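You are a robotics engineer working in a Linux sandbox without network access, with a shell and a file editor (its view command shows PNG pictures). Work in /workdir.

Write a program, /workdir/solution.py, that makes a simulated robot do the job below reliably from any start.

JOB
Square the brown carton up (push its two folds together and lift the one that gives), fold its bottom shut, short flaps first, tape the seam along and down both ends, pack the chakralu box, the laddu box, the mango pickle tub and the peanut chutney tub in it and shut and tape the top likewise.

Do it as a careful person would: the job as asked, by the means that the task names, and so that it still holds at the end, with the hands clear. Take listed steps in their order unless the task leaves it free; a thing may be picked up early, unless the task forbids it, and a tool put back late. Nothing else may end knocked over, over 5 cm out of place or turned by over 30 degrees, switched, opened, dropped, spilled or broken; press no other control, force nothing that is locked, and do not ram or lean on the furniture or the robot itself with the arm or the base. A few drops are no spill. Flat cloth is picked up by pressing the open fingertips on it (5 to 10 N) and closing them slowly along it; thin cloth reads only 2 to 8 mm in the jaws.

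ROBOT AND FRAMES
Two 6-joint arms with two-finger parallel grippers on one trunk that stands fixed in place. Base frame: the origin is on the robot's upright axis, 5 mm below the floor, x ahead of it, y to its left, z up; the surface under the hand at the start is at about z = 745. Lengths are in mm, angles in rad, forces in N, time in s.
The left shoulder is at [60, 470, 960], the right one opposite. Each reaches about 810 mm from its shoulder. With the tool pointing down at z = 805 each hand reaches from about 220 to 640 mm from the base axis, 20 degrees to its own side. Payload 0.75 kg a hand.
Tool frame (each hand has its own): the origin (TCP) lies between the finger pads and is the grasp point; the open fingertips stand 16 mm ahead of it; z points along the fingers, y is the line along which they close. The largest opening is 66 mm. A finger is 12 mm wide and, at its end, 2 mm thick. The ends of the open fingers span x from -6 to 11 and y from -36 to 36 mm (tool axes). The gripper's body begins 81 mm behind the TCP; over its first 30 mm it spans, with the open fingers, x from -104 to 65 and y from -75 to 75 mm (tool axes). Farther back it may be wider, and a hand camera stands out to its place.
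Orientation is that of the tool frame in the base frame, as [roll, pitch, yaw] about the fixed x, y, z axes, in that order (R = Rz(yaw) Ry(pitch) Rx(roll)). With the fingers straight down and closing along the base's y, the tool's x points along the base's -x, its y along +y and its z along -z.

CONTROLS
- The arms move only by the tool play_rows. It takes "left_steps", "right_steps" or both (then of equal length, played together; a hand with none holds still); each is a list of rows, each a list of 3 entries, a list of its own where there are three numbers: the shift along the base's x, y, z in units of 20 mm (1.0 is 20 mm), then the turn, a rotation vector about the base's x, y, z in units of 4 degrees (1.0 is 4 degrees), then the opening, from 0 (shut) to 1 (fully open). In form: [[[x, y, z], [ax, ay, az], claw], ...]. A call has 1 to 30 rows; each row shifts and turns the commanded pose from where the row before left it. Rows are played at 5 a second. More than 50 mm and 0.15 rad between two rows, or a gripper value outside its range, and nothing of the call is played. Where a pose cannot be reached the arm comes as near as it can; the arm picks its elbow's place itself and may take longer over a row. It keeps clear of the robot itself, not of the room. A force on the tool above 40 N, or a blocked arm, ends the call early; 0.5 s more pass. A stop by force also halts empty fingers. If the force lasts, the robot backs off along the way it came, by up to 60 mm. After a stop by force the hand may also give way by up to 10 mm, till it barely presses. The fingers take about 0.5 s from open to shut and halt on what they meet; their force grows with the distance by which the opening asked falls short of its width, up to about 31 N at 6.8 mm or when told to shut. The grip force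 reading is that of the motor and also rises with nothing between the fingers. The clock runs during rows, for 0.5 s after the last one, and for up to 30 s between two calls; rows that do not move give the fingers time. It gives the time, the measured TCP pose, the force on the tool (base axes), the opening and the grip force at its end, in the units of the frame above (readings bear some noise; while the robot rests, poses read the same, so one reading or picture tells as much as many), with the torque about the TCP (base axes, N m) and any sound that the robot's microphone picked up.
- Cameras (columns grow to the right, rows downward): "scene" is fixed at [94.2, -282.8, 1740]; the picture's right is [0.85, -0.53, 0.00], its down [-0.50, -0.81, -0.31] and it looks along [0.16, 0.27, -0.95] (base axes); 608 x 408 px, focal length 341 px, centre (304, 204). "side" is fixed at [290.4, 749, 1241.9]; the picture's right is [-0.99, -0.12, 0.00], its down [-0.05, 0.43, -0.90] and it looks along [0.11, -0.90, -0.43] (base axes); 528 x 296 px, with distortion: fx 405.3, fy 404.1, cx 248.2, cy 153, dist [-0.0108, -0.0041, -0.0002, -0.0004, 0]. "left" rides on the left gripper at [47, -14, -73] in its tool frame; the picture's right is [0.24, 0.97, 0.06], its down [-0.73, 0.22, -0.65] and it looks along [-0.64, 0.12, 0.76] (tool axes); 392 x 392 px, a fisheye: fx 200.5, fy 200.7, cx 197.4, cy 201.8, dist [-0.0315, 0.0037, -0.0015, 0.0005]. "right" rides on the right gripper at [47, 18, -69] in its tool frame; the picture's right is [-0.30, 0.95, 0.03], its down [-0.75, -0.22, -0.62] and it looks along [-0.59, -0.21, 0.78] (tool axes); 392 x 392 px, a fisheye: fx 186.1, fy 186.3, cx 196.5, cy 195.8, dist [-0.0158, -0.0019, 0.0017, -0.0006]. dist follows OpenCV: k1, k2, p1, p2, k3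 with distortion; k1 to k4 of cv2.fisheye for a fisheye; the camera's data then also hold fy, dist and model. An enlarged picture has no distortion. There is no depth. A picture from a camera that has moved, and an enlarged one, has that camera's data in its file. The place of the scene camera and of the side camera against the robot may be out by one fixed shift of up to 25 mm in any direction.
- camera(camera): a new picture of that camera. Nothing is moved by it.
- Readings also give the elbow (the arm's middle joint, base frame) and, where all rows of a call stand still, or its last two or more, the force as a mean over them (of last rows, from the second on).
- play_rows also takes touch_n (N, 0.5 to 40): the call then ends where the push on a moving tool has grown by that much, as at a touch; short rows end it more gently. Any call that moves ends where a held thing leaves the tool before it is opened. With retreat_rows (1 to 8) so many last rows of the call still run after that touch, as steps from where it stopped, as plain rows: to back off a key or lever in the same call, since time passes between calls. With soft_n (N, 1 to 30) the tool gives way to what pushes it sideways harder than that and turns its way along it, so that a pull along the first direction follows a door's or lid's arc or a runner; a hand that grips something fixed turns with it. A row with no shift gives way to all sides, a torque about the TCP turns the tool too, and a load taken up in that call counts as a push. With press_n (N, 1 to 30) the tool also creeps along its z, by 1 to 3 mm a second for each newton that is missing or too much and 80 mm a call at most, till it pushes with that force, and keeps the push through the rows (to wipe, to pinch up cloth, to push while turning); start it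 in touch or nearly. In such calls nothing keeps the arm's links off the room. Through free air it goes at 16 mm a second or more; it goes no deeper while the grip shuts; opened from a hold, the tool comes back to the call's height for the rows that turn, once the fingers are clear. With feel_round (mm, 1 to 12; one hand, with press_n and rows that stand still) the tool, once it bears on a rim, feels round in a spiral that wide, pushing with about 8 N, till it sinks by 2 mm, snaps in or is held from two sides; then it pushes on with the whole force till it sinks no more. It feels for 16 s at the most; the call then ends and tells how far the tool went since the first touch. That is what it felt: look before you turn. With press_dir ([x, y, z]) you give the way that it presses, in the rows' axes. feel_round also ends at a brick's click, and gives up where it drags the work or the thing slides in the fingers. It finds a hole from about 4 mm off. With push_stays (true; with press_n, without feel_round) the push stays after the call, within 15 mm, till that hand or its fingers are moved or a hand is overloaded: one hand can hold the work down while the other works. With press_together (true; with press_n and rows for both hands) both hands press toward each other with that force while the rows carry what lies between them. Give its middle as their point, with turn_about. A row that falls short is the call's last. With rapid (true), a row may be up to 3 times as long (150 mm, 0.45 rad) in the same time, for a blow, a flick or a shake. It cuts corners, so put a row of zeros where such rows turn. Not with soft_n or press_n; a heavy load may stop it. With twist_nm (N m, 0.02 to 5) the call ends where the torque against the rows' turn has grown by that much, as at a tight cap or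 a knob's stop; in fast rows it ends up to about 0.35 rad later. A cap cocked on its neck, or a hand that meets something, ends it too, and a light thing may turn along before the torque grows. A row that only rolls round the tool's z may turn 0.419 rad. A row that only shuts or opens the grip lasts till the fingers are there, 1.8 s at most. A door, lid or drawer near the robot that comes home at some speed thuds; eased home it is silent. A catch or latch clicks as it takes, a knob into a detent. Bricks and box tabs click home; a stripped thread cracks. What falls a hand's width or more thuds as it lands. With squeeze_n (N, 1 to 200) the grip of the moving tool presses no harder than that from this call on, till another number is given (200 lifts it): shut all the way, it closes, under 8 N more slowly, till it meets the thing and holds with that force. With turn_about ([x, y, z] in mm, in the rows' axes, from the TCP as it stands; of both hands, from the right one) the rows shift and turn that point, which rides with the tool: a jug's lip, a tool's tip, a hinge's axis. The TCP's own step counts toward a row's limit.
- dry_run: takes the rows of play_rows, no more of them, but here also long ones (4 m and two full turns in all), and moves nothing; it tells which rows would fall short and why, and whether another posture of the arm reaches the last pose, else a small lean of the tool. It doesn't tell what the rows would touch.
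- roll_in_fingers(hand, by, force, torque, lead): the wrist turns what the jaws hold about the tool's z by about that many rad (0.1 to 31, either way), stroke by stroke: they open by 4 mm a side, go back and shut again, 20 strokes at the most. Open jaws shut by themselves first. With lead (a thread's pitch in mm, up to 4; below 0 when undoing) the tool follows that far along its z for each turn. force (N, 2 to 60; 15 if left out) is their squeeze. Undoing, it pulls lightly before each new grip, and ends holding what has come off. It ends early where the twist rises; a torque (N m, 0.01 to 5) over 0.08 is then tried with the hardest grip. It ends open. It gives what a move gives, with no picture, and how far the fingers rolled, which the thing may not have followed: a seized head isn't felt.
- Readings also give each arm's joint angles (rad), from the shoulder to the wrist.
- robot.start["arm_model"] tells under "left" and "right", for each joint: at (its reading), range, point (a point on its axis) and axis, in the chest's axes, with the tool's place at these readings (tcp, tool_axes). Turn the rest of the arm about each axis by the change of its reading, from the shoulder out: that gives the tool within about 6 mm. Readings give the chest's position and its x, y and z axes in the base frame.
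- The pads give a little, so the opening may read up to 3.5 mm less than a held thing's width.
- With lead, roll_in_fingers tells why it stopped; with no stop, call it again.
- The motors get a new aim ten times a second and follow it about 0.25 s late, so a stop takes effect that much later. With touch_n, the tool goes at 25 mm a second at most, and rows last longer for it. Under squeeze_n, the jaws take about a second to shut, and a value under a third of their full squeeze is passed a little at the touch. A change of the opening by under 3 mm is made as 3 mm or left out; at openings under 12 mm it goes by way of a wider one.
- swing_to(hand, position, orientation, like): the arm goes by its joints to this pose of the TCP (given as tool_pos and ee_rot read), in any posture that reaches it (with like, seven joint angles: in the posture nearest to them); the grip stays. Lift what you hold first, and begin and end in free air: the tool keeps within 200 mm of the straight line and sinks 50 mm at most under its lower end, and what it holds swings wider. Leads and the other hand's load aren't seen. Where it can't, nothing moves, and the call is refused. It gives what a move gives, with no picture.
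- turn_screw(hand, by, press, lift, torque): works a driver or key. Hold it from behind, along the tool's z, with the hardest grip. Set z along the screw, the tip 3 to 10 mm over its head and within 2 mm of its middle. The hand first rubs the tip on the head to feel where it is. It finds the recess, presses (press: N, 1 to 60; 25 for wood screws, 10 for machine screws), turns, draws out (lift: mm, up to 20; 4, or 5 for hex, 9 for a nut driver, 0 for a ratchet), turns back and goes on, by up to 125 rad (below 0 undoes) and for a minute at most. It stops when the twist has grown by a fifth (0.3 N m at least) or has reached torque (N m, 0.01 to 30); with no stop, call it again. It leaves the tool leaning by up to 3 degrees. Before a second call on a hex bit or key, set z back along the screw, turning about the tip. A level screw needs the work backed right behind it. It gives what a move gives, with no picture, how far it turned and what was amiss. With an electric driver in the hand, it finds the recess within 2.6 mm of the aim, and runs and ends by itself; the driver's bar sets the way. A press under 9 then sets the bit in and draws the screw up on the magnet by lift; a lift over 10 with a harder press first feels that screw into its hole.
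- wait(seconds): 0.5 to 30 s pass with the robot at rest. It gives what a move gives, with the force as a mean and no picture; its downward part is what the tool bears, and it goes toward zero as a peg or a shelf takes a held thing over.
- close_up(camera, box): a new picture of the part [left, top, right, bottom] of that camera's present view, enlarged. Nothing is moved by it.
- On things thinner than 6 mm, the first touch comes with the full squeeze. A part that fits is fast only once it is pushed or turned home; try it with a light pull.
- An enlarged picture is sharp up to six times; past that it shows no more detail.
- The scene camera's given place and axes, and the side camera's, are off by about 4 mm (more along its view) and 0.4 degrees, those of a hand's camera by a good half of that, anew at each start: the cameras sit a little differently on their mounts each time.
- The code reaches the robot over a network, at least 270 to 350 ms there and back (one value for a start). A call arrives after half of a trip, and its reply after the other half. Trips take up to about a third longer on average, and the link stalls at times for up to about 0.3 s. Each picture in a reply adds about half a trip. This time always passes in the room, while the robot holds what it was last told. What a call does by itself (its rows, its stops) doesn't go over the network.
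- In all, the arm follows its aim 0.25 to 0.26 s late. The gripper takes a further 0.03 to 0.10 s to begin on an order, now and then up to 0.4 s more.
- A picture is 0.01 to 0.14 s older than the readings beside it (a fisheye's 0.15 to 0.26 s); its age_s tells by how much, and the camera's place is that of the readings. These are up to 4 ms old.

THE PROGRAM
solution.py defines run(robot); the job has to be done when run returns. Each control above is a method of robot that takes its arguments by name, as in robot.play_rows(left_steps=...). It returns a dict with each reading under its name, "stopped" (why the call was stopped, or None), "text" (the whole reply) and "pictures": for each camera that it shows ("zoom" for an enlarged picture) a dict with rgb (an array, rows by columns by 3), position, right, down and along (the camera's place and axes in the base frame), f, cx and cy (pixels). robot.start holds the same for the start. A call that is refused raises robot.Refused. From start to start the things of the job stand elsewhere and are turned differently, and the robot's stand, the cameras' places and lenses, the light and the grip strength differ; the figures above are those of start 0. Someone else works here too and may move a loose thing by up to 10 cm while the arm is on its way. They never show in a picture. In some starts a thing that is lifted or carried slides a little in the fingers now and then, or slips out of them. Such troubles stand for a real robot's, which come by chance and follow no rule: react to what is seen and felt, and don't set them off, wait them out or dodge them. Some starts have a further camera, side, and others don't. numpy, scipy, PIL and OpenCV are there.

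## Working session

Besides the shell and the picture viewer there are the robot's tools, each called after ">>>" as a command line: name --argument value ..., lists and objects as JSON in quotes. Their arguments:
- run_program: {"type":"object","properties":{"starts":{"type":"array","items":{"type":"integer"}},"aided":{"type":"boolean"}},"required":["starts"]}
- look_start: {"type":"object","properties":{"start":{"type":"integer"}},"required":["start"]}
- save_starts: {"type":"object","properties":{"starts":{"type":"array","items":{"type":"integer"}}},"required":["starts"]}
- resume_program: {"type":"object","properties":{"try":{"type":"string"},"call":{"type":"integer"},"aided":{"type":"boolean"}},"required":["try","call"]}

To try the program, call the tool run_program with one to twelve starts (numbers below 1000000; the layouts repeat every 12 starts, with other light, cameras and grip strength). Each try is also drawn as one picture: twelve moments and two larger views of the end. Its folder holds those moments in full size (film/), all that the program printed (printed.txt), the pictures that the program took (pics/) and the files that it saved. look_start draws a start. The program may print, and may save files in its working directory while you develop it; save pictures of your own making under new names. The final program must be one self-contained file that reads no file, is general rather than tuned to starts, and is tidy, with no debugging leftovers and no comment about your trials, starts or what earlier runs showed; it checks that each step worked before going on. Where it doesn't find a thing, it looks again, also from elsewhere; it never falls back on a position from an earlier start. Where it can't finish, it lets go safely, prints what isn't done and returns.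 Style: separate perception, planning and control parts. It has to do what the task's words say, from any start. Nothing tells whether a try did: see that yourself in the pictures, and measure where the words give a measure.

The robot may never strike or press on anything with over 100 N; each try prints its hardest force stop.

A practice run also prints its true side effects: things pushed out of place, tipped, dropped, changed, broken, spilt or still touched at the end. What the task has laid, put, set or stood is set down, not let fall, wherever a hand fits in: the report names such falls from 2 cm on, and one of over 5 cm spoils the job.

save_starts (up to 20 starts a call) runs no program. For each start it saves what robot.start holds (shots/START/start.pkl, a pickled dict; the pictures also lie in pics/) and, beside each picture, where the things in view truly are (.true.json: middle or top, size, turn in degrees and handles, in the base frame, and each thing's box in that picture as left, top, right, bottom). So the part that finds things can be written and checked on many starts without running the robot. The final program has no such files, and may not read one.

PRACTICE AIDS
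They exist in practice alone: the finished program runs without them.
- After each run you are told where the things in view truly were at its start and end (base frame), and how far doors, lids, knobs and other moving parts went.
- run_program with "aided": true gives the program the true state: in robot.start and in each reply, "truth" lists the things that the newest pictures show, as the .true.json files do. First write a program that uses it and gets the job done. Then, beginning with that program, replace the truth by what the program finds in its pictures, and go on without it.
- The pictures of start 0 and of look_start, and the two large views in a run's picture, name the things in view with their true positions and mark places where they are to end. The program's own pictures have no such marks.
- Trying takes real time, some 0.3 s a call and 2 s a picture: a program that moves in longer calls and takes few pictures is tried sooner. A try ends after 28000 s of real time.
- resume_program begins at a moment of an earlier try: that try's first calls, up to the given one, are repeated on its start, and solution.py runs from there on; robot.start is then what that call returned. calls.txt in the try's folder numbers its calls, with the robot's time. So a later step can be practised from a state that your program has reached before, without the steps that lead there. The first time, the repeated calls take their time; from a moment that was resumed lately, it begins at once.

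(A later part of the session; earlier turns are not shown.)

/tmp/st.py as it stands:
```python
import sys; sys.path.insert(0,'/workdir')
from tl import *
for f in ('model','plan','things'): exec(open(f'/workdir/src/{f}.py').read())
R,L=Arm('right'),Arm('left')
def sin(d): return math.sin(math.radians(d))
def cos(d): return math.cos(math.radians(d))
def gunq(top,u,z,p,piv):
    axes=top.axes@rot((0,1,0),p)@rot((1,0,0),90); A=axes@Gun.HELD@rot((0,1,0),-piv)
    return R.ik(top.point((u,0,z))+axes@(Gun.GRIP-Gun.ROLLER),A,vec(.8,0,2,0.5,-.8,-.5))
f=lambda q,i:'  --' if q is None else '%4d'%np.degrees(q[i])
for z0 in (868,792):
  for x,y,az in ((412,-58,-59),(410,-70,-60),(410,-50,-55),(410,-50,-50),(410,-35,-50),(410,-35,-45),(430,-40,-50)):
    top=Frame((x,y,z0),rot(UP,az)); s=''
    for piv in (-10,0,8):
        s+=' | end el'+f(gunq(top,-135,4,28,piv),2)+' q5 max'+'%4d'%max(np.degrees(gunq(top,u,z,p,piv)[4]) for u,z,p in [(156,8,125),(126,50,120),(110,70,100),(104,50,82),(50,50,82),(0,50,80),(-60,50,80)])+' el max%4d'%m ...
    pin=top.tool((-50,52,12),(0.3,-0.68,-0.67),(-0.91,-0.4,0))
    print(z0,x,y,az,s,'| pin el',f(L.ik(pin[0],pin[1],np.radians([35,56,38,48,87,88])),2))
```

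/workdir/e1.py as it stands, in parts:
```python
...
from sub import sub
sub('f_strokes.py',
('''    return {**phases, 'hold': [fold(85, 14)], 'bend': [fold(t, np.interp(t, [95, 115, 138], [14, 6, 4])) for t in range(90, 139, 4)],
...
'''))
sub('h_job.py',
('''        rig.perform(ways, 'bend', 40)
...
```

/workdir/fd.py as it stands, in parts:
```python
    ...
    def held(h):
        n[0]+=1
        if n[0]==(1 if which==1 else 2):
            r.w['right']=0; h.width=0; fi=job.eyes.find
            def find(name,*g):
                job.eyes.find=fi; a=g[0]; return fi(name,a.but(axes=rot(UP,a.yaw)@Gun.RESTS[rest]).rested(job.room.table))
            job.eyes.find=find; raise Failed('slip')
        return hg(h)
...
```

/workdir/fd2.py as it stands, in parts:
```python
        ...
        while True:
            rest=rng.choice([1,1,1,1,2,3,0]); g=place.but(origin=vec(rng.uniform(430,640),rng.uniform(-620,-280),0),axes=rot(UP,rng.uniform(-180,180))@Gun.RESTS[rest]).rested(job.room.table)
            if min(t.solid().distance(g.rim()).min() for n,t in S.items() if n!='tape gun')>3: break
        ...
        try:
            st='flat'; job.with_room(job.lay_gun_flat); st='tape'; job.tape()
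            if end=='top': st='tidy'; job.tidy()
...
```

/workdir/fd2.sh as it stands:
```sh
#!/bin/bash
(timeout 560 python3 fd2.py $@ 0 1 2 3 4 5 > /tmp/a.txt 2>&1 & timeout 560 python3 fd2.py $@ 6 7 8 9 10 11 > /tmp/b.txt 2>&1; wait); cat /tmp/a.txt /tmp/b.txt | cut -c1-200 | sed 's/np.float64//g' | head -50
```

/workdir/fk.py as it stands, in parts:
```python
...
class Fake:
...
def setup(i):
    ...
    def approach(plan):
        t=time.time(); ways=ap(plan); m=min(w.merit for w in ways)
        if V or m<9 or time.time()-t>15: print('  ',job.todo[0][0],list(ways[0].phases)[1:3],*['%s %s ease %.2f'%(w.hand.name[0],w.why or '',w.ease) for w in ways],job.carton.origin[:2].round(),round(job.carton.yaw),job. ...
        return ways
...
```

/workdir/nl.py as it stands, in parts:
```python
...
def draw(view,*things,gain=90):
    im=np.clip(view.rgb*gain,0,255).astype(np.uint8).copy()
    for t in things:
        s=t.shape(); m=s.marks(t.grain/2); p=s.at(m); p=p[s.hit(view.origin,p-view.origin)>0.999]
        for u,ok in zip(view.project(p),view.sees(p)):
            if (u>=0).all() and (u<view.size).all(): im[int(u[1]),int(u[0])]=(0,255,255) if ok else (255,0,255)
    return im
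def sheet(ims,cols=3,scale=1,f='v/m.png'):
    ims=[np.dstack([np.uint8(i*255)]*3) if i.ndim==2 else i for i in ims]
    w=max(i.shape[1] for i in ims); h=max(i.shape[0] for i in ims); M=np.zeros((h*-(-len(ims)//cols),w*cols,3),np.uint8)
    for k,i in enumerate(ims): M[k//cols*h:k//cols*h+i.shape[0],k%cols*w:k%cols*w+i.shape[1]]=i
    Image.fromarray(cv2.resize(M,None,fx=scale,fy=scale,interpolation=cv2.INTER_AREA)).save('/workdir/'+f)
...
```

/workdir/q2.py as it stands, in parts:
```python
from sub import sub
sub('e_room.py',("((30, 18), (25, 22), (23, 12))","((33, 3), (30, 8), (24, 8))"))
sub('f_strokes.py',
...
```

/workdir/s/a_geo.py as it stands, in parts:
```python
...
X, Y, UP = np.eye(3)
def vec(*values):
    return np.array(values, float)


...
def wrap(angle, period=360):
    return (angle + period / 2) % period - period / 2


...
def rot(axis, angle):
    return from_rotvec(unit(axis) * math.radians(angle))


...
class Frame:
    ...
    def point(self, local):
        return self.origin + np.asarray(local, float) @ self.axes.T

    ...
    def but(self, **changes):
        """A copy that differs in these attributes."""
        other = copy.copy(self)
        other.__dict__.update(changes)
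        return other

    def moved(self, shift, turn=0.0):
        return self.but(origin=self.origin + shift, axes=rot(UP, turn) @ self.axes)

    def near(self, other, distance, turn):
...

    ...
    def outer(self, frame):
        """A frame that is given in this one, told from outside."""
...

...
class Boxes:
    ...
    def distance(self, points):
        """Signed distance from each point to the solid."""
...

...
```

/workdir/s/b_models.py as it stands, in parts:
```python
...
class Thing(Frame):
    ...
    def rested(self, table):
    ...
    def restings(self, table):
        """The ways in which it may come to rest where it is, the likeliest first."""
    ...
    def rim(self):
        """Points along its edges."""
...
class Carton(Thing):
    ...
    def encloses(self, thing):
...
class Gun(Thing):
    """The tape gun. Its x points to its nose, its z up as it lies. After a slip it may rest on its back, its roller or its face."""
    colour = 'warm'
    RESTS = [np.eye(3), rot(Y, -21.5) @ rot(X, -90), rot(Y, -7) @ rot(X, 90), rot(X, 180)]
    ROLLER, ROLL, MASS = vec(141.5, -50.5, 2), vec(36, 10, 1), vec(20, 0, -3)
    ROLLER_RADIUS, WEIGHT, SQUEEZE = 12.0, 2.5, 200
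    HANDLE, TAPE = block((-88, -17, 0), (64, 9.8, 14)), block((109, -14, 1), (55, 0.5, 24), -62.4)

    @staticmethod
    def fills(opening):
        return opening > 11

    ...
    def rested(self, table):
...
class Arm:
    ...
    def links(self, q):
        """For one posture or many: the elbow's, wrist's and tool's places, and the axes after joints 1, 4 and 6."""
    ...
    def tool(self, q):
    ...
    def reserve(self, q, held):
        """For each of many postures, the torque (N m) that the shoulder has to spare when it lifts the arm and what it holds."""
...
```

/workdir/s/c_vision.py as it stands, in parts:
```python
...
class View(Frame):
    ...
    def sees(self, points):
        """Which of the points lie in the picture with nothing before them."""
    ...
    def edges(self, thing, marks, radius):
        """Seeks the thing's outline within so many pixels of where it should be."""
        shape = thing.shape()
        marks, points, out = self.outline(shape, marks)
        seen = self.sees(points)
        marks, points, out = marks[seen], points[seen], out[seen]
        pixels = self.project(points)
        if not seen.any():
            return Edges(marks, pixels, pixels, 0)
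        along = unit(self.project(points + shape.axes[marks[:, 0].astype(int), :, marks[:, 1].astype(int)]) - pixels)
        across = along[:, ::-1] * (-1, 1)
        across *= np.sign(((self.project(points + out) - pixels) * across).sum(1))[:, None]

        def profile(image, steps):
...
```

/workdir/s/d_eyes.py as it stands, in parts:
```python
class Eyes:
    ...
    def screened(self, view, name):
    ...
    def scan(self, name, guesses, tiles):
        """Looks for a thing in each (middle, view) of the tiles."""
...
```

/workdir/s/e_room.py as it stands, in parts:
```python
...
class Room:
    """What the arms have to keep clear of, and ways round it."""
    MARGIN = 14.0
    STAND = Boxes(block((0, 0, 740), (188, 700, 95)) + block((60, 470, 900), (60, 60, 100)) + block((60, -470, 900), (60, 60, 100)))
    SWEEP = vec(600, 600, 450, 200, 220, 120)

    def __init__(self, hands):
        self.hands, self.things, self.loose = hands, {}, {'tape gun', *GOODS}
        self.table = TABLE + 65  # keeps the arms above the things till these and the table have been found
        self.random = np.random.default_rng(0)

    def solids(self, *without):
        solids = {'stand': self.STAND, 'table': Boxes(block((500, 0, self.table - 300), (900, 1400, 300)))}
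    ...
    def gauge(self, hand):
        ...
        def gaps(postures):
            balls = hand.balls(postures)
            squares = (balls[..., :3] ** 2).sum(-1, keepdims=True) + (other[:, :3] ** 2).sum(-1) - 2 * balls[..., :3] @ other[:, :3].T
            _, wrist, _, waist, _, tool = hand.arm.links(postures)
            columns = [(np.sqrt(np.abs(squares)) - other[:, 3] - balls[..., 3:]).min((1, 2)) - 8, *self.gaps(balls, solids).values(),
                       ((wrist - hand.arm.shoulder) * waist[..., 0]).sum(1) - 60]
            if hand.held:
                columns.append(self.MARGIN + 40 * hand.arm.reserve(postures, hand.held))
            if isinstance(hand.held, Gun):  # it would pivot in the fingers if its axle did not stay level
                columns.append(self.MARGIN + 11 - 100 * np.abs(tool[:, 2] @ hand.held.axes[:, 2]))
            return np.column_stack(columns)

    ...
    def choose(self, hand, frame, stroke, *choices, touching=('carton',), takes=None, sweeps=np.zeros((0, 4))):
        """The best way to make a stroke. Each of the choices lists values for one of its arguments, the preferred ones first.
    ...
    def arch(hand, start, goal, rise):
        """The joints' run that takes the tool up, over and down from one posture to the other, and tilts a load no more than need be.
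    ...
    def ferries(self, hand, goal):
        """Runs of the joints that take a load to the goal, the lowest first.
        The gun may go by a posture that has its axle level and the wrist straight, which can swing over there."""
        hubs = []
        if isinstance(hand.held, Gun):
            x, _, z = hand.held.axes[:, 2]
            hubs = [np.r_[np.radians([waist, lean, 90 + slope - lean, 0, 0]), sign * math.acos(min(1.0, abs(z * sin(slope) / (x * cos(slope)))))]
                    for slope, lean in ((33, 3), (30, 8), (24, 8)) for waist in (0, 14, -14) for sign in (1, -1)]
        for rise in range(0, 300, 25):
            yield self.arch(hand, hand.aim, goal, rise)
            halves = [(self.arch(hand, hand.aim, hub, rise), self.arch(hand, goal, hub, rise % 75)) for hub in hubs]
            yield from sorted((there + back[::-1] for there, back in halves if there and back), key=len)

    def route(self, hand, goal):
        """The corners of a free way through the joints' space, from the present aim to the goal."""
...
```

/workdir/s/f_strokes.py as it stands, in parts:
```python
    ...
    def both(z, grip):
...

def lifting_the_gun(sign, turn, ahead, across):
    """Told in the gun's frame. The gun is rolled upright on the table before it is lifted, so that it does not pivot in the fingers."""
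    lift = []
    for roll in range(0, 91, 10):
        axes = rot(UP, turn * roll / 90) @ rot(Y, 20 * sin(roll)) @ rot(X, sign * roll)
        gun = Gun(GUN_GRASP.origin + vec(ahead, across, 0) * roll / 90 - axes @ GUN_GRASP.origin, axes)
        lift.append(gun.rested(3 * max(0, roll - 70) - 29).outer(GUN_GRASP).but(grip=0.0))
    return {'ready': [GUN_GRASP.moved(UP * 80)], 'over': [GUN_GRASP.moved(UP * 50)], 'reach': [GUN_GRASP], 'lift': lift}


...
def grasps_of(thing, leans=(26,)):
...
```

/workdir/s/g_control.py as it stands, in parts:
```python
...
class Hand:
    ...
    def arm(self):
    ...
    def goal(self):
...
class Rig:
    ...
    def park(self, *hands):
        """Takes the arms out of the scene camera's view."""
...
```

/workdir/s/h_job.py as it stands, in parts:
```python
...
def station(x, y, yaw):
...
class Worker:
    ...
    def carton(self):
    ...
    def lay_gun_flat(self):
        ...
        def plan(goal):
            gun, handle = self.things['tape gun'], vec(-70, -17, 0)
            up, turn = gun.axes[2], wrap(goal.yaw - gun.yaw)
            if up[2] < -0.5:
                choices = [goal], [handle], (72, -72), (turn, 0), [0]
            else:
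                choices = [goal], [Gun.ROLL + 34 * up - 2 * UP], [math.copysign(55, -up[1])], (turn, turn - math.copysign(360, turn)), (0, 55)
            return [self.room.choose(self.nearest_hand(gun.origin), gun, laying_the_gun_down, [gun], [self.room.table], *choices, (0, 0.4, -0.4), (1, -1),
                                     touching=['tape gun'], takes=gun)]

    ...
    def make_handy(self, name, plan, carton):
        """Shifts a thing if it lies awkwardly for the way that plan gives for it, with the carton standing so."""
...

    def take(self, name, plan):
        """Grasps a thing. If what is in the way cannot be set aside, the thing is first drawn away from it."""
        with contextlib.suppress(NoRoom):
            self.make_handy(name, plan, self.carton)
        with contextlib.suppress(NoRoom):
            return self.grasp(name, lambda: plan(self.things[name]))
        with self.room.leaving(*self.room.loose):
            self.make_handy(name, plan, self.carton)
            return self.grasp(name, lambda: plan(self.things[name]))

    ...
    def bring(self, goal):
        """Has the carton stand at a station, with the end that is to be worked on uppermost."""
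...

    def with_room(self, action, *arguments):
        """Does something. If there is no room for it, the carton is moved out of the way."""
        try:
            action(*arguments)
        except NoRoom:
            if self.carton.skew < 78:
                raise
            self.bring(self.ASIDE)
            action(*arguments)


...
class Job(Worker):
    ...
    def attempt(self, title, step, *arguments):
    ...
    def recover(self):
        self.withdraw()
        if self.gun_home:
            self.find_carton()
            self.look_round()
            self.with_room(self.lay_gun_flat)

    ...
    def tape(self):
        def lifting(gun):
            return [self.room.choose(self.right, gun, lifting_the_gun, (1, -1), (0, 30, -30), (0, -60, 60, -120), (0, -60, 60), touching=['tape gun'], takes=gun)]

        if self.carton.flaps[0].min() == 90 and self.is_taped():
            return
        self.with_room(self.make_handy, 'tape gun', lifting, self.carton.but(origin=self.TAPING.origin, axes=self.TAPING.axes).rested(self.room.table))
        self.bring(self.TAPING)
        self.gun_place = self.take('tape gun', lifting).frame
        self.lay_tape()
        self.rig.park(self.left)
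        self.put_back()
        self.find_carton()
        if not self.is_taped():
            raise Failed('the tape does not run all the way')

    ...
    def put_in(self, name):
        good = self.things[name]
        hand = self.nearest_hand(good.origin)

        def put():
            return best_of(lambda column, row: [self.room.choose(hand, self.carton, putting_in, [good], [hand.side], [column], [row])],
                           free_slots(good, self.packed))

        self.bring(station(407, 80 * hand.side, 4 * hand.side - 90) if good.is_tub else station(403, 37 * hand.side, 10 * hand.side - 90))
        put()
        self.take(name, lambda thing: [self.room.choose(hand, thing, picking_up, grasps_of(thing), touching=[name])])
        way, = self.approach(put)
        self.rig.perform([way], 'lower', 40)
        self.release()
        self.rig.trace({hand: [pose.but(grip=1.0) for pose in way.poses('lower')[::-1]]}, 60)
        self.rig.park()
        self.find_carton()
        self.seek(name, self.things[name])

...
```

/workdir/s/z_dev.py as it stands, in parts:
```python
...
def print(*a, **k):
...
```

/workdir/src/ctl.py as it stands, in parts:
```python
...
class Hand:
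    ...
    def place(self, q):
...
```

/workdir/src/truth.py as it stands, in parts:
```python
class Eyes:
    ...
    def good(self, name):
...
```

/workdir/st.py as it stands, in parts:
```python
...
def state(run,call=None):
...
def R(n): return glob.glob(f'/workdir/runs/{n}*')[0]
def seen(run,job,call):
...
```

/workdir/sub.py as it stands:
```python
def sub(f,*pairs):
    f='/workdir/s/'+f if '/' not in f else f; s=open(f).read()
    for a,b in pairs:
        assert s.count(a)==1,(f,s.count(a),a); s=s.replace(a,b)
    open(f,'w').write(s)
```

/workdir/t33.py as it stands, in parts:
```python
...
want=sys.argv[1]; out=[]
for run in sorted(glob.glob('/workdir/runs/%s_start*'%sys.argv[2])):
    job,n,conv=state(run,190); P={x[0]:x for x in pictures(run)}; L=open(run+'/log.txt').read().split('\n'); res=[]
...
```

```bash
cd /workdir && python3 - <<'E'
import sys; sys.path.insert(0,'/workdir')
from sub import sub
sub('c_vision.py',("""        seen = self.sees(points)
        marks, points, out = marks[seen]""","""        seen = self.sees(points) & self.sees(points - 7 * out)
        marks, points, out = marks[seen]"""))
sub('b_models.py',("it may rest on its back, its roller or its face.","it may rest on its back, nose, roller or face."),
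("rot(Y, -21.5) @ rot(X, -90), rot(Y, -7)","rot(Y, -21.5) @ rot(X, -90), rot(Y, 49) @ rot(X, -90), rot(Y, -7)"))
E
cat t33.py; cat > t46.py <<'E'
from st import *
run=R(sys.argv[1]); job,n,conv=state(run,int(sys.argv[2])); E=job.eyes; print(job.carton.flaps[0],job.carton.origin); ims=[]
g0=job.things.get('tape gun') or job.gun_home
for call in map(int,sys.argv[3:]):
    try: v,T=seen(run,job,call)
    except StopIteration: continue
    ray=v.axes@np.r_[(v.size/2-v.centre)/v.focal,1]; mid=v.origin+ray*(740-v.origin[2])/ray[2]
    ok=E.scan('tape gun',g0.restings(job.room.table),[(mid,v)]); g=job.things.get('tape gun')
    print(call,ok,*([g.origin,round(g.yaw),g.axes[2].round(1)] if ok else []))
    if ok: ims.append(draw(E.screened(v,'tape gun'),g))
if ims: sheet(ims,3,0.7)
E
python3 t46.py 103_start76 840 787 788 789 790 791 $(seq 795 805) & python3 t46.py 103_start79 863 791 792 793 $(seq 798 832) > /tmp/b.txt; wait; cat /tmp/b.txt
```

```text
# re-score logged sightings with the present code
from st import *
import re
want=sys.argv[1]; out=[]
for run in sorted(glob.glob('/workdir/runs/%s_start*'%sys.argv[2])):
    job,n,conv=state(run,190); P={x[0]:x for x in pictures(run)}; L=open(run+'/log.txt').read().split('\n'); res=[]
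    def view(call):
        n,cam,p,last,T=P[call]
        for h in job.rig.hands: h.read(last)
        v=View(dict(p,rgb=np.array(Image.open(p['file']).convert('RGB'))),job.eyes.greys[cam])
        return nudged(v,job.eyes.offsets*(call>20)).but(balls=job.eyes.arms()) if cam=='scene' else None
    for t in job.things.values(): t.__dict__.pop('colour') if isinstance(t,(Gun,Carton,Leaflet)) and 'colour' in t.__dict__ else 0
    if want=='leaflet':
        l=next(l for l in L if 'see leaflet' in l); call=int(l.split()[0][1:]); job.things.clear(); fits=[]
        v=view(call)
        for g in Leaflet((690,0,TABLE),rot(UP,-90)).shadings():
            g=search(v,g.turnings(180),280); x,c=fit(lambda x:(g.varied(x),[v]),g.spread); res+=[g.origin[:2].round(),'%.2f'%(c[0,0]/(c[0,1]+10))]
        print(run[-11:],l[17:70],*res)
    elif want=='goods':
        c0=int(next(l for l in L if 'see tape' in l).split()[0][1:]); tiles=[(m,view(c0-5+k)) for k,m in enumerate(Eyes.TILES)]; known=dict(job.things)
        for name in GOODS: job.things.pop(name,None)
        for name,g in GOODS.items():
            g=job.MIDDLE.outer(g).rested(job.room.table); R_=[]
            for m,v in tiles:
                v=job.eyes.screened(v,name)
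                for s in g.moved((m-g.origin)*(1,1,0)).shadings():
                    s=search(v,s.turnings(180),260); x,c=fit(lambda x:(s.varied(x),[v]),s.spread); R_.append((c[0,0]/(c[0,1]+10),s.varied(x)))
            k=known[name]; good=[r for r in R_ if math.dist(r[1].origin,k.origin)<8]; bad=[r for r in R_ if math.dist(r[1].origin,k.origin)>=8]
            b=max(good,key=lambda r:r[0],default=(0,k)); res+=['| %.2f s%.1f d%.1f bad %.2f'%(b[0],b[1].shade,math.dist(b[1].origin,k.origin),max([r[0] for r in bad],default=0))]; job.things[name]=k
        print(run[-11:],*res,flush=True)
    else:
        for l in L:
            m=re.match(r'#(\d+)\s+see carton \[(.*?)\] (\S+) roll 0 skew (\d+) \| err.*?skew \d+ (\[\[.*\]\]) \[(\d+), (\d+)\] r(40|150)',l)
            if not m: continue
            c=Carton(np.array(m[2].split(),float),rot(UP,float(m[3])),float(m[4])); f=np.array(eval(m[5]),float); f[f<0]=0
            if f[0].max()>85 and f[0,[0,2]].max()>85: f[0]=90
            elif f[0,[0,2]].max()>40: f[0,[1,3]]=80
            if c.origin[2]<job.room.table+80: f[1]=90
            c.flaps=f; v=view(int(m[1])); x,k=fit(lambda x:(c.varied(x),[v]),c.spread); res.append((int(m[6])/(int(m[7])+10),k[0,0]/(k[0,1]+10),np.hypot(*x[:2]),abs(x[2]),int(m[1])))
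        if res: a=np.array(res); print(run[-11:],len(a),'old min %.2f new min %.2f (#%d) med %.2f shift max %.1f turn %.1f'%(a[:,0].min(),a[:,1].min(),a[a[:,1].argmin(),4],np.median(a[:,1]),a[:,2].max(),a[:,3].max()))
[90. 90. 90. 90.] [ 411.6 -178.5  791.4]
787 True [ 556.  -311.5  826.9] 0 [-0.8 -0.7  0. ]
788 True [ 556.1 -311.6  826.9] 0 [-0.8 -0.7  0. ]
789 True [ 556.1 -311.6  826.9] 0 [-0.8 -0.7  0. ]
790 True [ 556.2 -311.7  826.9] 0 [-0.8 -0.7  0. ]
791 True [ 556.4 -311.5  826.9] 0 [-0.8 -0.7  0. ]
797 False
802 True [ 551.3 -313.9  826.9] -2 [-0.8 -0.7  0. ]
[90. 90. 90. 90.] [ 406.9 -180.   792.9]
791 False
792 False
793 False
800 False
805 False
811 False
818 False
826 False
830 False
```

```bash
cd /workdir && python3 - <<'E'
import sys; sys.path.insert(0,'/workdir')
from sub import sub
sub('h_job.py',
("""            gun, handle = self.things['tape gun'], vec(-70, -17, 0)
            up, turn = gun.axes[2], wrap(goal.yaw - gun.yaw)
            if up[2] < -0.5:
                choices = [goal], [handle], (72, -72), (turn, 0), [0]
            else:
                choices = [goal], [Gun.ROLL + 34 * up - 2 * UP], [math.copysign(55, -up[1])], (turn, turn - math.copysign(360, turn)), (0, 55)
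""","""            gun = self.things['tape gun']
            up, on_nose = gun.axes[2], gun.axes[2, 0] < -0.5
            turn = wrap(goal.yaw - gun.yaw - 50 * on_nose)
            if up[2] < -0.5:
                choices = [goal], [vec(-70, -17, 0)], (72, -72), (turn, 0), [0]
            else:
                top = vec(-120, -17, 0) if on_nose else Gun.ROLL + 34 * up - 2 * UP
                choices = [goal], [top], [math.copysign(55, -up[1])], (turn, turn - math.copysign(360, turn)), (0, 55)
"""),
('''    def take(self, name, plan):
        """Grasps a thing. If what is in the way cannot be set aside, the thing is first drawn away from it."""
        with contextlib.suppress(NoRoom):
''','''    def take(self, name, plan, place):
        """Brings the carton to a station and grasps a thing. If what is in the way cannot be set aside, the thing is drawn away from it."""
        self.with_room(name, lambda: self.make_handy(name, plan, self.carton.but(origin=place.origin, axes=place.axes).rested(self.room.table)))
        self.bring(place)
        with contextlib.suppress(NoRoom):
'''),
('''    def with_room(self, action, *arguments):
        """Does something. If there is no room for it, the carton is moved out of the way."""
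        try:
            action(*arguments)
        except NoRoom:
            if self.carton.skew < 78:
                raise
            self.bring(self.ASIDE)
            action(*arguments)
''','''    def with_room(self, name, action):
        """Does something with a thing. If there is no room for that, the carton is moved away from the thing."""
        try:
            action()
        except NoRoom:
            if self.carton.skew < 78:
                raise
            self.bring(max(self.ASIDE, self.TAPING, key=lambda place: math.dist(place.origin, self.things[name].origin)))
            action()
'''),
("self.with_room(self.lay_gun_flat)","self.with_room('tape gun', self.lay_gun_flat)"),
("""        self.with_room(self.make_handy, 'tape gun', lifting, self.carton.but(origin=self.TAPING.origin, axes=self.TAPING.axes).rested(self.room.table))
        self.bring(self.TAPING)
        self.gun_place = self.take('tape gun', lifting).frame
""","""        self.gun_place = self.take('tape gun', lifting, self.TAPING).frame
"""),
("""        self.bring(station(407, 80 * hand.side, 4 * hand.side - 90) if good.is_tub else station(403, 37 * hand.side, 10 * hand.side - 90))
        put()
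        self.take(name, lambda thing: [self.room.choose(hand, thing, picking_up, grasps_of(thing), touching=[name])])
""","""        place = station(407, 80 * hand.side, 4 * hand.side - 90) if good.is_tub else station(403, 37 * hand.side, 10 * hand.side - 90)
        self.take(name, lambda thing: [self.room.choose(hand, thing, picking_up, grasps_of(thing), touching=[name])], place)
"""))
E
cat > t47.py <<'E'
# gun carries in the stand-in: extents
from fk import *
_rt=Room.route
def rt(room,hand,goal):
    t=time.time(); r=_rt(room,hand,goal)
    if isinstance(hand.held,Gun):
        Q=np.array([hand.aim]+list(r)); Q=np.vstack([np.linspace(a,b,6) for a,b in zip(Q,Q[1:])]); P=np.array([hand.arm.tool(q).outer(hand.held).point(Gun.MASS) for q in Q])
        print('  ',P[0].round().astype(int),'->',P[-1].round().astype(int),'n',len(r),'y',P[:,1].min().round(),'z',P[:,2].max().round(),'x',P[:,0].min().round(),P[:,0].max().round(),'flip' if Q[0,4]*Q[-1,4]<0 else '','%.0fs'%(time.time()-t))
    return r
Room.route=rt
for i in [int(a) for a in sys.argv[1:]]:
    r,job=setup(i); print('layout',i); sa=job.shift
    def shift(n,g):
        a=job.things[n]; sa(n,g)
        if 'gun' in n: print('   shifted',a.origin[:2].round(),round(a.yaw),job.things[n].origin[:2].round(),round(job.things[n].yaw),'for',job.todo[0][0])
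    job.shift=shift
    while job.todo and job.attempt(*job.todo[0]): job.todo.pop(0)
    if job.todo: print('FAILED')
E
cat > both.sh <<'E'
#!/bin/bash
(timeout 570 python3 $@ 0 1 2 3 4 5 > /tmp/a.txt 2>&1 & timeout 570 python3 $@ 6 7 8 9 10 11 > /tmp/b.txt 2>&1; wait); cat /tmp/a.txt /tmp/b.txt | cut -c1-200 | sed 's/np.float64//g'
E
chmod +x both.sh; ./both.sh t47.py | head -100
```

```text
layout 0
   [ 438 -508  873] -> [ 583 -386  924] n 50 y -508.0 z 988.0 x 438.0 633.0 flip 0s
   [ 327  -64 1133] -> [ 438 -508  873] n 107 y -524.0 z 1133.0 x 327.0 639.0 flip 0s
   [ 438 -508  873] -> [ 583 -386  850] n 50 y -508.0 z 986.0 x 438.0 633.0 flip 0s
   [ 327  -64 1059] -> [ 438 -508  873] n 72 y -508.0 z 1059.0 x 327.0 628.0 flip 0s
layout 1
   shifted [ 700. -401.] 8 [ 700. -401.] 23 for tape the bottom
   [ 649 -378  897] -> [ 583 -386  915] n 62 y -389.0 z 1016.0 x 583.0 657.0 flip 0s
   [ 327  -64 1124] -> [ 649 -378  897] n 84 y -519.0 z 1124.0 x 327.0 663.0 flip 0s
   [ 649 -378  897] -> [ 583 -386  841] n 61 y -394.0 z 1014.0 x 583.0 657.0 flip 0s
   [ 327  -64 1050] -> [ 649 -378  897] n 61 y -383.0 z 1050.0 x 327.0 657.0 flip 0s
   shifted [ 700. -401.] 23 [ 700. -401.] 8 for put the tape gun back
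layout 2
   [ 436 -445  869] -> [ 583 -386  920] n 50 y -453.0 z 920.0 x 436.0 583.0  0s
   [ 327  -64 1129] -> [ 436 -445  869] n 95 y -656.0 z 1129.0 x 327.0 607.0  0s
   [ 436 -445  869] -> [ 583 -386  846] n 50 y -453.0 z 917.0 x 436.0 583.0  0s
   [ 327  -64 1055] -> [ 436 -445  869] n 61 y -445.0 z 1055.0 x 327.0 627.0  0s
layout 3
   [ 582 -473  897] -> [ 583 -386  916] n 62 y -473.0 z 1016.0 x 582.0 643.0 flip 0s
   [ 327  -64 1124] -> [ 582 -473  897] n 84 y -522.0 z 1124.0 x 327.0 646.0 flip 0s
   [ 582 -473  897] -> [ 583 -386  841] n 61 y -473.0 z 1014.0 x 582.0 643.0 flip 0s
   [ 327  -64 1050] -> [ 582 -473  897] n 61 y -473.0 z 1050.0 x 327.0 641.0 flip 0s
layout 4
   shifted [ 542. -364.] -30 [ 557. -390.] 0 for tape the bottom
   [ 499 -438  867] -> [ 583 -386  918] n 49 y -456.0 z 920.0 x 499.0 583.0 flip 0s
   [ 327  -64 1126] -> [ 499 -438  867] n 63 y -438.0 z 1126.0 x 327.0 610.0 flip 0s
   [ 499 -438  867] -> [ 583 -386  844] n 49 y -456.0 z 917.0 x 499.0 583.0 flip 0s
   [ 327  -64 1052] -> [ 499 -438  867] n 61 y -438.0 z 1052.0 x 327.0 630.0 flip 0s
   shifted [ 557. -390.] 0 [ 542. -364.] -30 for put the tape gun back
layout 5
   shifted [ 726. -307.] 56 [ 700. -292.] 26 for tape the bottom
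   [ 648 -272  899] -> [ 583 -386  917] n 73 y -519.0 z 938.0 x 570.0 648.0 flip 0s
   [ 327  -64 1126] -> [ 648 -272  899] n 84 y -516.0 z 1126.0 x 327.0 664.0 flip 0s
   [ 648 -272  899] -> [ 583 -386  843] n 73 y -523.0 z 956.0 x 583.0 654.0 flip 0s
   [ 327  -64 1052] -> [ 648 -272  899] n 72 y -513.0 z 1052.0 x 327.0 654.0 flip 0s
   shifted [ 700. -292.] 26 [ 726. -307.] 56 for put the tape gun back
layout 6
   shifted [ 550. -310.] 48 [ 670. -310.] 48 for square the carton up
   [ 632 -340  905] -> [ 583 -386  924] n 62 y -388.0 z 1016.0 x 583.0 647.0 flip 0s
   [ 327  -64 1132] -> [ 632 -340  905] n 84 y -518.0 z 1132.0 x 327.0 653.0 flip 0s
   [ 632 -340  905] -> [ 583 -386  849] n 61 y -393.0 z 1013.0 x 583.0 647.0 flip 0s
   [ 327  -64 1058] -> [ 632 -340  905] n 61 y -378.0 z 1058.0 x 327.0 647.0 flip 0s
   shifted [ 670. -310.] 48 [ 550. -310.] 48 for put the tape gun back
layout 7
   [ 434 -488  867] -> [ 583 -386  918] n 50 y -488.0 z 920.0 x 434.0 583.0  0s
   [ 327  -64 1126] -> [ 434 -488  867] n 95 y -525.0 z 1126.0 x 327.0 635.0  0s
   [ 434 -488  867] -> [ 583 -386  844] n 50 y -488.0 z 917.0 x 434.0 583.0  0s
   [ 327  -64 1052] -> [ 434 -488  867] n 61 y -488.0 z 1052.0 x 327.0 627.0  0s
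layout 8
   shifted [ 678. -332.] -33 [ 678. -392.] -18 for tape the bottom
   [ 722 -456  859] -> [ 583 -386  910] n 50 y -456.0 z 919.0 x 559.0 722.0 flip 0s
   [ 327  -64 1119] -> [ 722 -456  859] n 63 y -456.0 z 1119.0 x 327.0 722.0 flip 0s
   [ 665 -438  859] -> [ 583 -386  836] n 50 y -453.0 z 917.0 x 557.0 665.0 flip 0s
   [ 327  -64 1045] -> [ 665 -438  859] n 61 y -445.0 z 1045.0 x 327.0 665.0 flip 0s
   shifted [ 678. -392.] -18 [ 678. -332.] -33 for put the tape gun back
layout 9
   shifted [ 560. -366.] -45 [ 605. -444.] -45 for tape the bottom
   [ 577 -489  896] -> [ 583 -386  914] n 50 y -524.0 z 955.0 x 577.0 614.0  0s
   [ 327  -64 1123] -> [ 577 -489  896] n 60 y -520.0 z 1123.0 x 327.0 641.0  0s
   [ 577 -489  896] -> [ 583 -386  840] n 49 y -528.0 z 952.0 x 577.0 614.0  0s
   [ 327  -64 1049] -> [ 577 -489  896] n 48 y -516.0 z 1049.0 x 327.0 612.0  0s
   shifted [ 605. -444.] -45 [ 560. -366.] -45 for put the tape gun back
layout 10
   [ 661 -520  866] -> [ 583 -386  917] n 27 y -520.0 z 917.0 x 583.0 661.0  0s
   [ 327  -64 1126] -> [ 661 -520  866] n 95 y -532.0 z 1126.0 x 327.0 661.0  0s
   [ 661 -520  866] -> [ 583 -386  843] n 27 y -520.0 z 866.0 x 583.0 661.0  0s
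   [ 327  -64 1051] -> [ 661 -520  866] n 49 y -520.0 z 1051.0 x 327.0 661.0  0s
layout 11
   shifted [ 482. -432.] -3 [ 482. -432.] -18 for tape the bottom
   [ 488 -421  870] -> [ 583 -386  921] n 50 y -453.0 z 921.0 x 488.0 583.0 flip 0s
   [ 327  -64 1130] -> [ 488 -421  870] n 64 y -421.0 z 1130.0 x 327.0 610.0 flip 0s
   shifted [ 482. -432.] -18 [ 512. -432.] -18 for tape the top
   [ 499 -507  870] -> [ 583 -386  847] n 62 y -507.0 z 918.0 x 499.0 583.0 flip 0s
   [ 327  -64 1056] -> [ 499 -507  870] n 72 y -573.0 z 1056.0 x 327.0 622.0 flip 0s
   shifted [ 512. -432.] -18 [ 482. -432.] -3 for put the tape gun back
```

```bash
cd /workdir && python3 - <<'E'
import sys; sys.path.insert(0,'/workdir')
from sub import sub
sub('f_strokes.py',("def lifting_the_gun(sign, turn, ahead, across):","def lifting_the_gun(sign, turn, shift):"),("GUN_GRASP.origin + vec(ahead, across, 0) * roll / 90","GUN_GRASP.origin + shift * roll / 90"))
sub('h_job.py',("""            return [self.room.choose(self.right, gun, lifting_the_gun, (1, -1), (0, 30, -30), (0, -60, 60, -120), (0, -60, 60), touching=['tape gun'], takes=gun)]
""","""            shifts = [vec(ahead, across, 0) for ahead in (0, -60, 60, -120) for across in (0, 60, -60)]
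            shifts.sort(key=lambda shift: max(abs(gun.point(shift)[1]), Room.SAFE_SPAN - 30) + 0.2 * np.linalg.norm(shift))
            return [self.room.choose(self.right, gun, lifting_the_gun, (1, -1), (0, 30, -30), shifts, touching=['tape gun'], takes=gun)]
"""))
sub('e_room.py',("""    MARGIN = 14.0
""","""    MARGIN = 14.0
    SAFE_SPAN = 470.0  # so far to either side, what slips from the fingers falls on the table
"""),
("""                columns.append(self.MARGIN + 40 * hand.arm.reserve(postures, hand.held))
""","""                columns.append(self.MARGIN + 40 * hand.arm.reserve(postures, hand.held))
                columns.append(self.MARGIN + 0.3 * (self.SAFE_SPAN - np.abs(place + tool @ hand.held.origin)[:, 1]))
"""),("_, wrist, _, waist, _, tool = hand.arm.links(postures)","_, wrist, place, waist, _, tool = hand.arm.links(postures)"),
("for waist in (0, 14, -14)","for waist in (4, 14, 22)"))
E
./both.sh t47.py | awk '/layout|FAIL|Trying|rror/{printf "\n%s",$0} /shifted/{printf " S"} /->/{gsub(/[\[\]]/,""); printf " | n%s y%d z%d x%d %s",$9,$11,$13,$16,$NF}'
```

```text
layout 0 | n62 y-479 z935 x583 0s | n62 y-479 z1136 x624 0s | n61 y-479 z1012 x640 0s | n50 y-479 z1059 x615 0s
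layout 1 S | n62 y-389 z1016 x657 0s | n73 y-479 z1124 x663 0s | n61 y-394 z1014 x657 0s | n50 y-378 z1050 x650 0s S
layout 2 | n50 y-445 z936 x600 0s | n67 y-445 z1129 x600 1s | n50 y-445 z917 x583 0s | n61 y-445 z1055 x624 0s
layout 3 | n4 y-480 z1549 x704 3s | n3 y-473 z1139 x583 3s | n6 y-473 z1718 x641 3s | n3 y-473 z1213 x612 3s
layout 4 S | n49 y-427 z920 x583 0s | n63 y-427 z1126 x632 0s | n49 y-427 z917 x583 0s | n61 y-427 z1052 x624 0s S
layout 5 S | n62 y-386 z1016 x650 0s | n73 y-476 z1126 x663 0s | n61 y-386 z1013 x650 0s | n50 y-298 z1052 x650 0s S
layout 6 S | n62 y-388 z1016 x647 0s | n73 y-478 z1132 x653 0s | n61 y-393 z1013 x647 0s | n50 y-340 z1058 x636 0s S
layout 7 | n3 y-485 z1127 x600 3s | n3 y-485 z1314 x611 4s
Trying to tape the top: there is no free way for the right arm.
FAILED
layout 8 S | n49 y-419 z919 x704 0s | n63 y-397 z1119 x704 0s | n50 y-395 z985 x654 0s | n61 y-394 z1045 x654 0s S
layout 9 S | n62 y-489 z934 x583 0s | n60 y-489 z1134 x624 1s | n61 y-489 z934 x583 0s | n50 y-489 z1049 x622 0s S
layout 10 | n4 y-472 z1055 x751 3s | n3 y-472 z1207 x631 3s | n4 y-472 z1075 x678 2s | n2 y-472 z1051 x642 3s
layout 11 S | n50 y-421 z936 x600 0s | n64 y-421 z1130 x632 0s S | n50 y-440 z934 x600 0s | n61 y-440 z1056 x629 0s S
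```

```bash
cd /workdir && python3 - <<'E'
import sys; sys.path.insert(0,'/workdir')
from sub import sub
sub('e_room.py',("""                columns.append(self.MARGIN + 0.3 * (self.SAFE_SPAN - np.abs(place + tool @ hand.held.origin)[:, 1]))
""",""),("_, wrist, place, waist, _, tool = hand.arm.links(postures)","_, wrist, _, waist, _, tool = hand.arm.links(postures)"),
("for waist in (4, 14, 22)","for waist in (0, 10, 20, -14)"),("SAFE_SPAN = 470.0","SAFE_SPAN = 440.0"),
('''take a load to the goal, the lowest first.
        The gun may go by a posture that has its axle level and the wrist straight, which can swing over there."""
        hubs = []
''','''take a load to the goal, first those that keep it low and well over the table.
        The gun may go by a posture that has its axle level and the wrist straight, which can swing over there."""
        def risk(run):
            _, _, place, _, _, tool = hand.arm.links(np.array(run))
            _, y, z = (place + tool @ hand.held.point(hand.held.MASS)).T
            return (z - self.table + 5 * np.maximum(np.abs(y) - self.SAFE_SPAN, 0)).sum()

        hubs, runs = [], []
'''),
("""            yield self.arch(hand, hand.aim, goal, rise)
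            halves = [(self.arch(hand, hand.aim, hub, rise), self.arch(hand, goal, hub, rise % 75)) for hub in hubs]
            yield from sorted((there + back[::-1] for there, back in halves if there and back), key=len)
""","""            halves = [(self.arch(hand, hand.aim, hub, rise), self.arch(hand, goal, hub, rise % 75)) for hub in hubs]
            runs += [self.arch(hand, hand.aim, goal, rise)] + [there + back[::-1] for there, back in halves if there and back]
        return sorted(filter(None, runs), key=risk)
"""))
sub('h_job.py',("Room.SAFE_SPAN - 30","Room.SAFE_SPAN"))
E
cat > t47.sh <<'E'
./both.sh t47.py | awk '/layout|FAIL|Trying|rror/{printf "\n%s",$0} /shifted/{printf " S"} /->/{gsub(/[\[\]]/,""); printf " | n%s y%d z%d x%d %s",$9,$11,$13,$16,$NF}'
E
bash t47.sh
```

```text
layout 0 | n62 y-479 z935 x583 2s | n43 y-479 z1142 x397 2s | n64 y-479 z949 x583 2s | n40 y-479 z1062 x397 2s
layout 1 S | n74 y-386 z937 x649 2s | n64 y-378 z1128 x651 2s | n61 y-386 z1014 x651 2s | n61 y-378 z1050 x651 2s S
layout 2 | n50 y-447 z936 x602 2s | n74 y-447 z1129 x603 2s | n39 y-445 z964 x583 2s | n42 y-445 z1055 x436 2s
layout 3 | n62 y-473 z958 x601 2s | n62 y-473 z1129 x601 2s | n61 y-473 z956 x601 2s | n59 y-473 z1058 x601 2s
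layout 4 S | n49 y-455 z920 x583 2s | n63 y-427 z1126 x621 2s | n49 y-455 z917 x583 2s | n58 y-427 z1052 x562 2s S
layout 5 S | n73 y-386 z938 x648 2s | n64 y-325 z1129 x651 2s | n61 y-386 z1013 x651 2s | n61 y-317 z1052 x651 2s S
layout 6 S | n62 y-386 z958 x632 2s | n63 y-340 z1136 x632 2s | n61 y-386 z1013 x639 2s | n60 y-340 z1066 x632 2s S
layout 7 | n62 y-485 z957 x597 2s | n63 y-485 z1131 x598 2s | n61 y-485 z955 x597 2s | n59 y-485 z1056 x555 2s
layout 8 S | n49 y-451 z919 x704 2s | n63 y-395 z1119 x704 2s | n50 y-434 z985 x654 2s | n61 y-432 z1045 x654 2s S
layout 9 S | n50 y-489 z1012 x646 2s | n49 y-489 z1123 x642 2s | n49 y-489 z1006 x645 2s | n40 y-489 z1052 x577 2s S
layout 10 | n64 y-472 z965 x632 2s | n62 y-472 z1130 x632 2s | n61 y-472 z956 x632 2s | n59 y-472 z1060 x632 2s
layout 11 S | n50 y-453 z921 x583 2s | n64 y-421 z1130 x621 2s S | n50 y-453 z917 x583 2s | n61 y-440 z1056 x633 2s S
```

```bash
cd /workdir && python3 - <<'E'
import sys; sys.path.insert(0,'/workdir')
from sub import sub
sub('e_room.py',("""            _, y, z = (place + tool @ hand.held.point(hand.held.MASS)).T
            return (z - self.table + 5 * np.maximum(np.abs(y) - self.SAFE_SPAN, 0)).sum()""",
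"""            x, y, z = (place + tool @ hand.held.point(hand.held.MASS)).T
            return (z - self.table + 5 * np.maximum(np.abs(y) - self.SAFE_SPAN, 0) + 3 * np.maximum(self.SAFE_FRONT - x, 0)).sum()"""),
("    SAFE_SPAN = 440.0  # so far to either side, what slips from the fingers falls on the table",
 "    SAFE_FRONT, SAFE_SPAN = 430.0, 440.0  # from so far ahead, and up to so far aside, what slips from the fingers stays on the table"))
E
sed -i 's/rng.choice(\[1,1,1,1,2,3,0\])/rng.choice([1,1,1,2,2,2,3,4,0])/; s/job.with_room(job.lay_gun_flat)/job.with_room("tape gun",job.lay_gun_flat)/; s/rng.uniform(-620,-280)/rng.uniform(-560,-260)/' fd2.py
cat > fm.py <<'E'
# fm.py SEED LAYOUT..: stand-in; someone moves the thing under the hand, twice in a job
from fk import *
seed=int(sys.argv[1])
for i in [int(a) for a in sys.argv[2:] if a.isdigit()]:
    r,job=setup(i); rng=np.random.default_rng(seed*100+i); job.TRIES=3; when=set(rng.choice(9,3,replace=False)); K=[0]; hv=job.hover; M=[]; t0=time.time()
    edge={1:290,5:290,11:290,8:260,10:270}.get(i,200)
    def hover(name,plan):
        K[0]+=1
        if K[0]-1 in when:
            job.approach(plan); a=job.things[name]
            for _ in range(200):
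                b=a.moved(rot(UP,rng.uniform(0,360))@X*rng.uniform(70,100))
                if b.rim()[:,0].min()>edge and min(s.distance(b.rim()).min() for s in job.room.solids(name,'table').values())>8 and not job.carton.encloses(b): break
            else: b=a
            job.rig.park(); job.things[name]=b; M.append('%s(%d %d)@%s'%(name[:4],*b.origin[:2],job.todo[0][0][:13]))
            if isinstance(a,Gun) and a.near(job.gun_home,20,10): job.gun_home=b
        return hv(name,plan)
    job.hover=hover
    while job.todo and job.attempt(*job.todo[0]): job.todo.pop(0)
    print('seed',seed,'layout',i,'FAILED' if job.todo else 'ok',*M,'%.0fs'%(time.time()-t0),flush=True)
E
./fd2.sh top 1 3
```

```text
(no output)
```

```bash
cd /workdir && ./fd2.sh bottom 2 3
```

```text
3 rest 2 [ 632 -414] -171 10s flat NR laying the gun down[]
6 rest 4 [ 630 -292] -150 10s flat NR laying the gun down[]
10 rest 2 [ 636 -553] -152 12s flat NR laying the gun down[]
```

```bash
cd /workdir && ./both.sh fm.py 1 | uniq
```

```text
seed 1 layout 0 ok pean(437 -380)@square the ca mang(274 -275)@pack the mang pean(371 -297)@pack the pean 14s
seed 1 layout 1 ok pean(339 -369)@tape the bott mang(540 -352)@pack the mang pean(320 -372)@pack the pean 20s
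seed 1 layout 2 ok tape(327 -490)@tape the bott ladd(485 286)@pack the ladd mang(260 -246)@pack the mang 19s
seed 1 layout 3 ok ladd(363 -468)@square the ca chak(386 310)@pack the chak chak(338 233)@pack the chak 17s
Trying to pack the laddu box: the left hand has no room or reach for shifting[({'carton': -13}, 0.35)].
seed 1 layout 4 ok chak(402 456)@pack the chak ladd(406 205)@pack the ladd 54s
seed 1 layout 5 ok tape(644 -310)@tape the bott chak(454 494)@pack the chak mang(352 -303)@pack the mang 31s
seed 1 layout 6 ok tape(721 -248)@tape the bott ladd(335 340)@pack the ladd mang(582 -483)@pack the mang 37s
seed 1 layout 7 ok chak(364 343)@square the ca mang(581 347)@pack the mang 15s
seed 1 layout 8 ok pean(512 -309)@square the ca pean(383 -436)@pack the pean tape(626 -374)@put the tape  50s
Trying to tape the bottom: the right hand has no room or reach for lifting the gun[({'carton': 4, 'mango': -4}, 0.35)].
seed 1 layout 9 ok tape(630 -373)@tape the bott tape(729 -374)@tape the bott tape(541 -385)@tape the bott 71s
seed 1 layout 10 ok ladd(453 273)@pack the ladd mang(402 -437)@pack the mang tape(651 -515)@tape the top 16s
seed 1 layout 11 ok mang(606 -279)@square the ca tape(466 -502)@tape the bott mang(538 -267)@pack the mang 26s
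```

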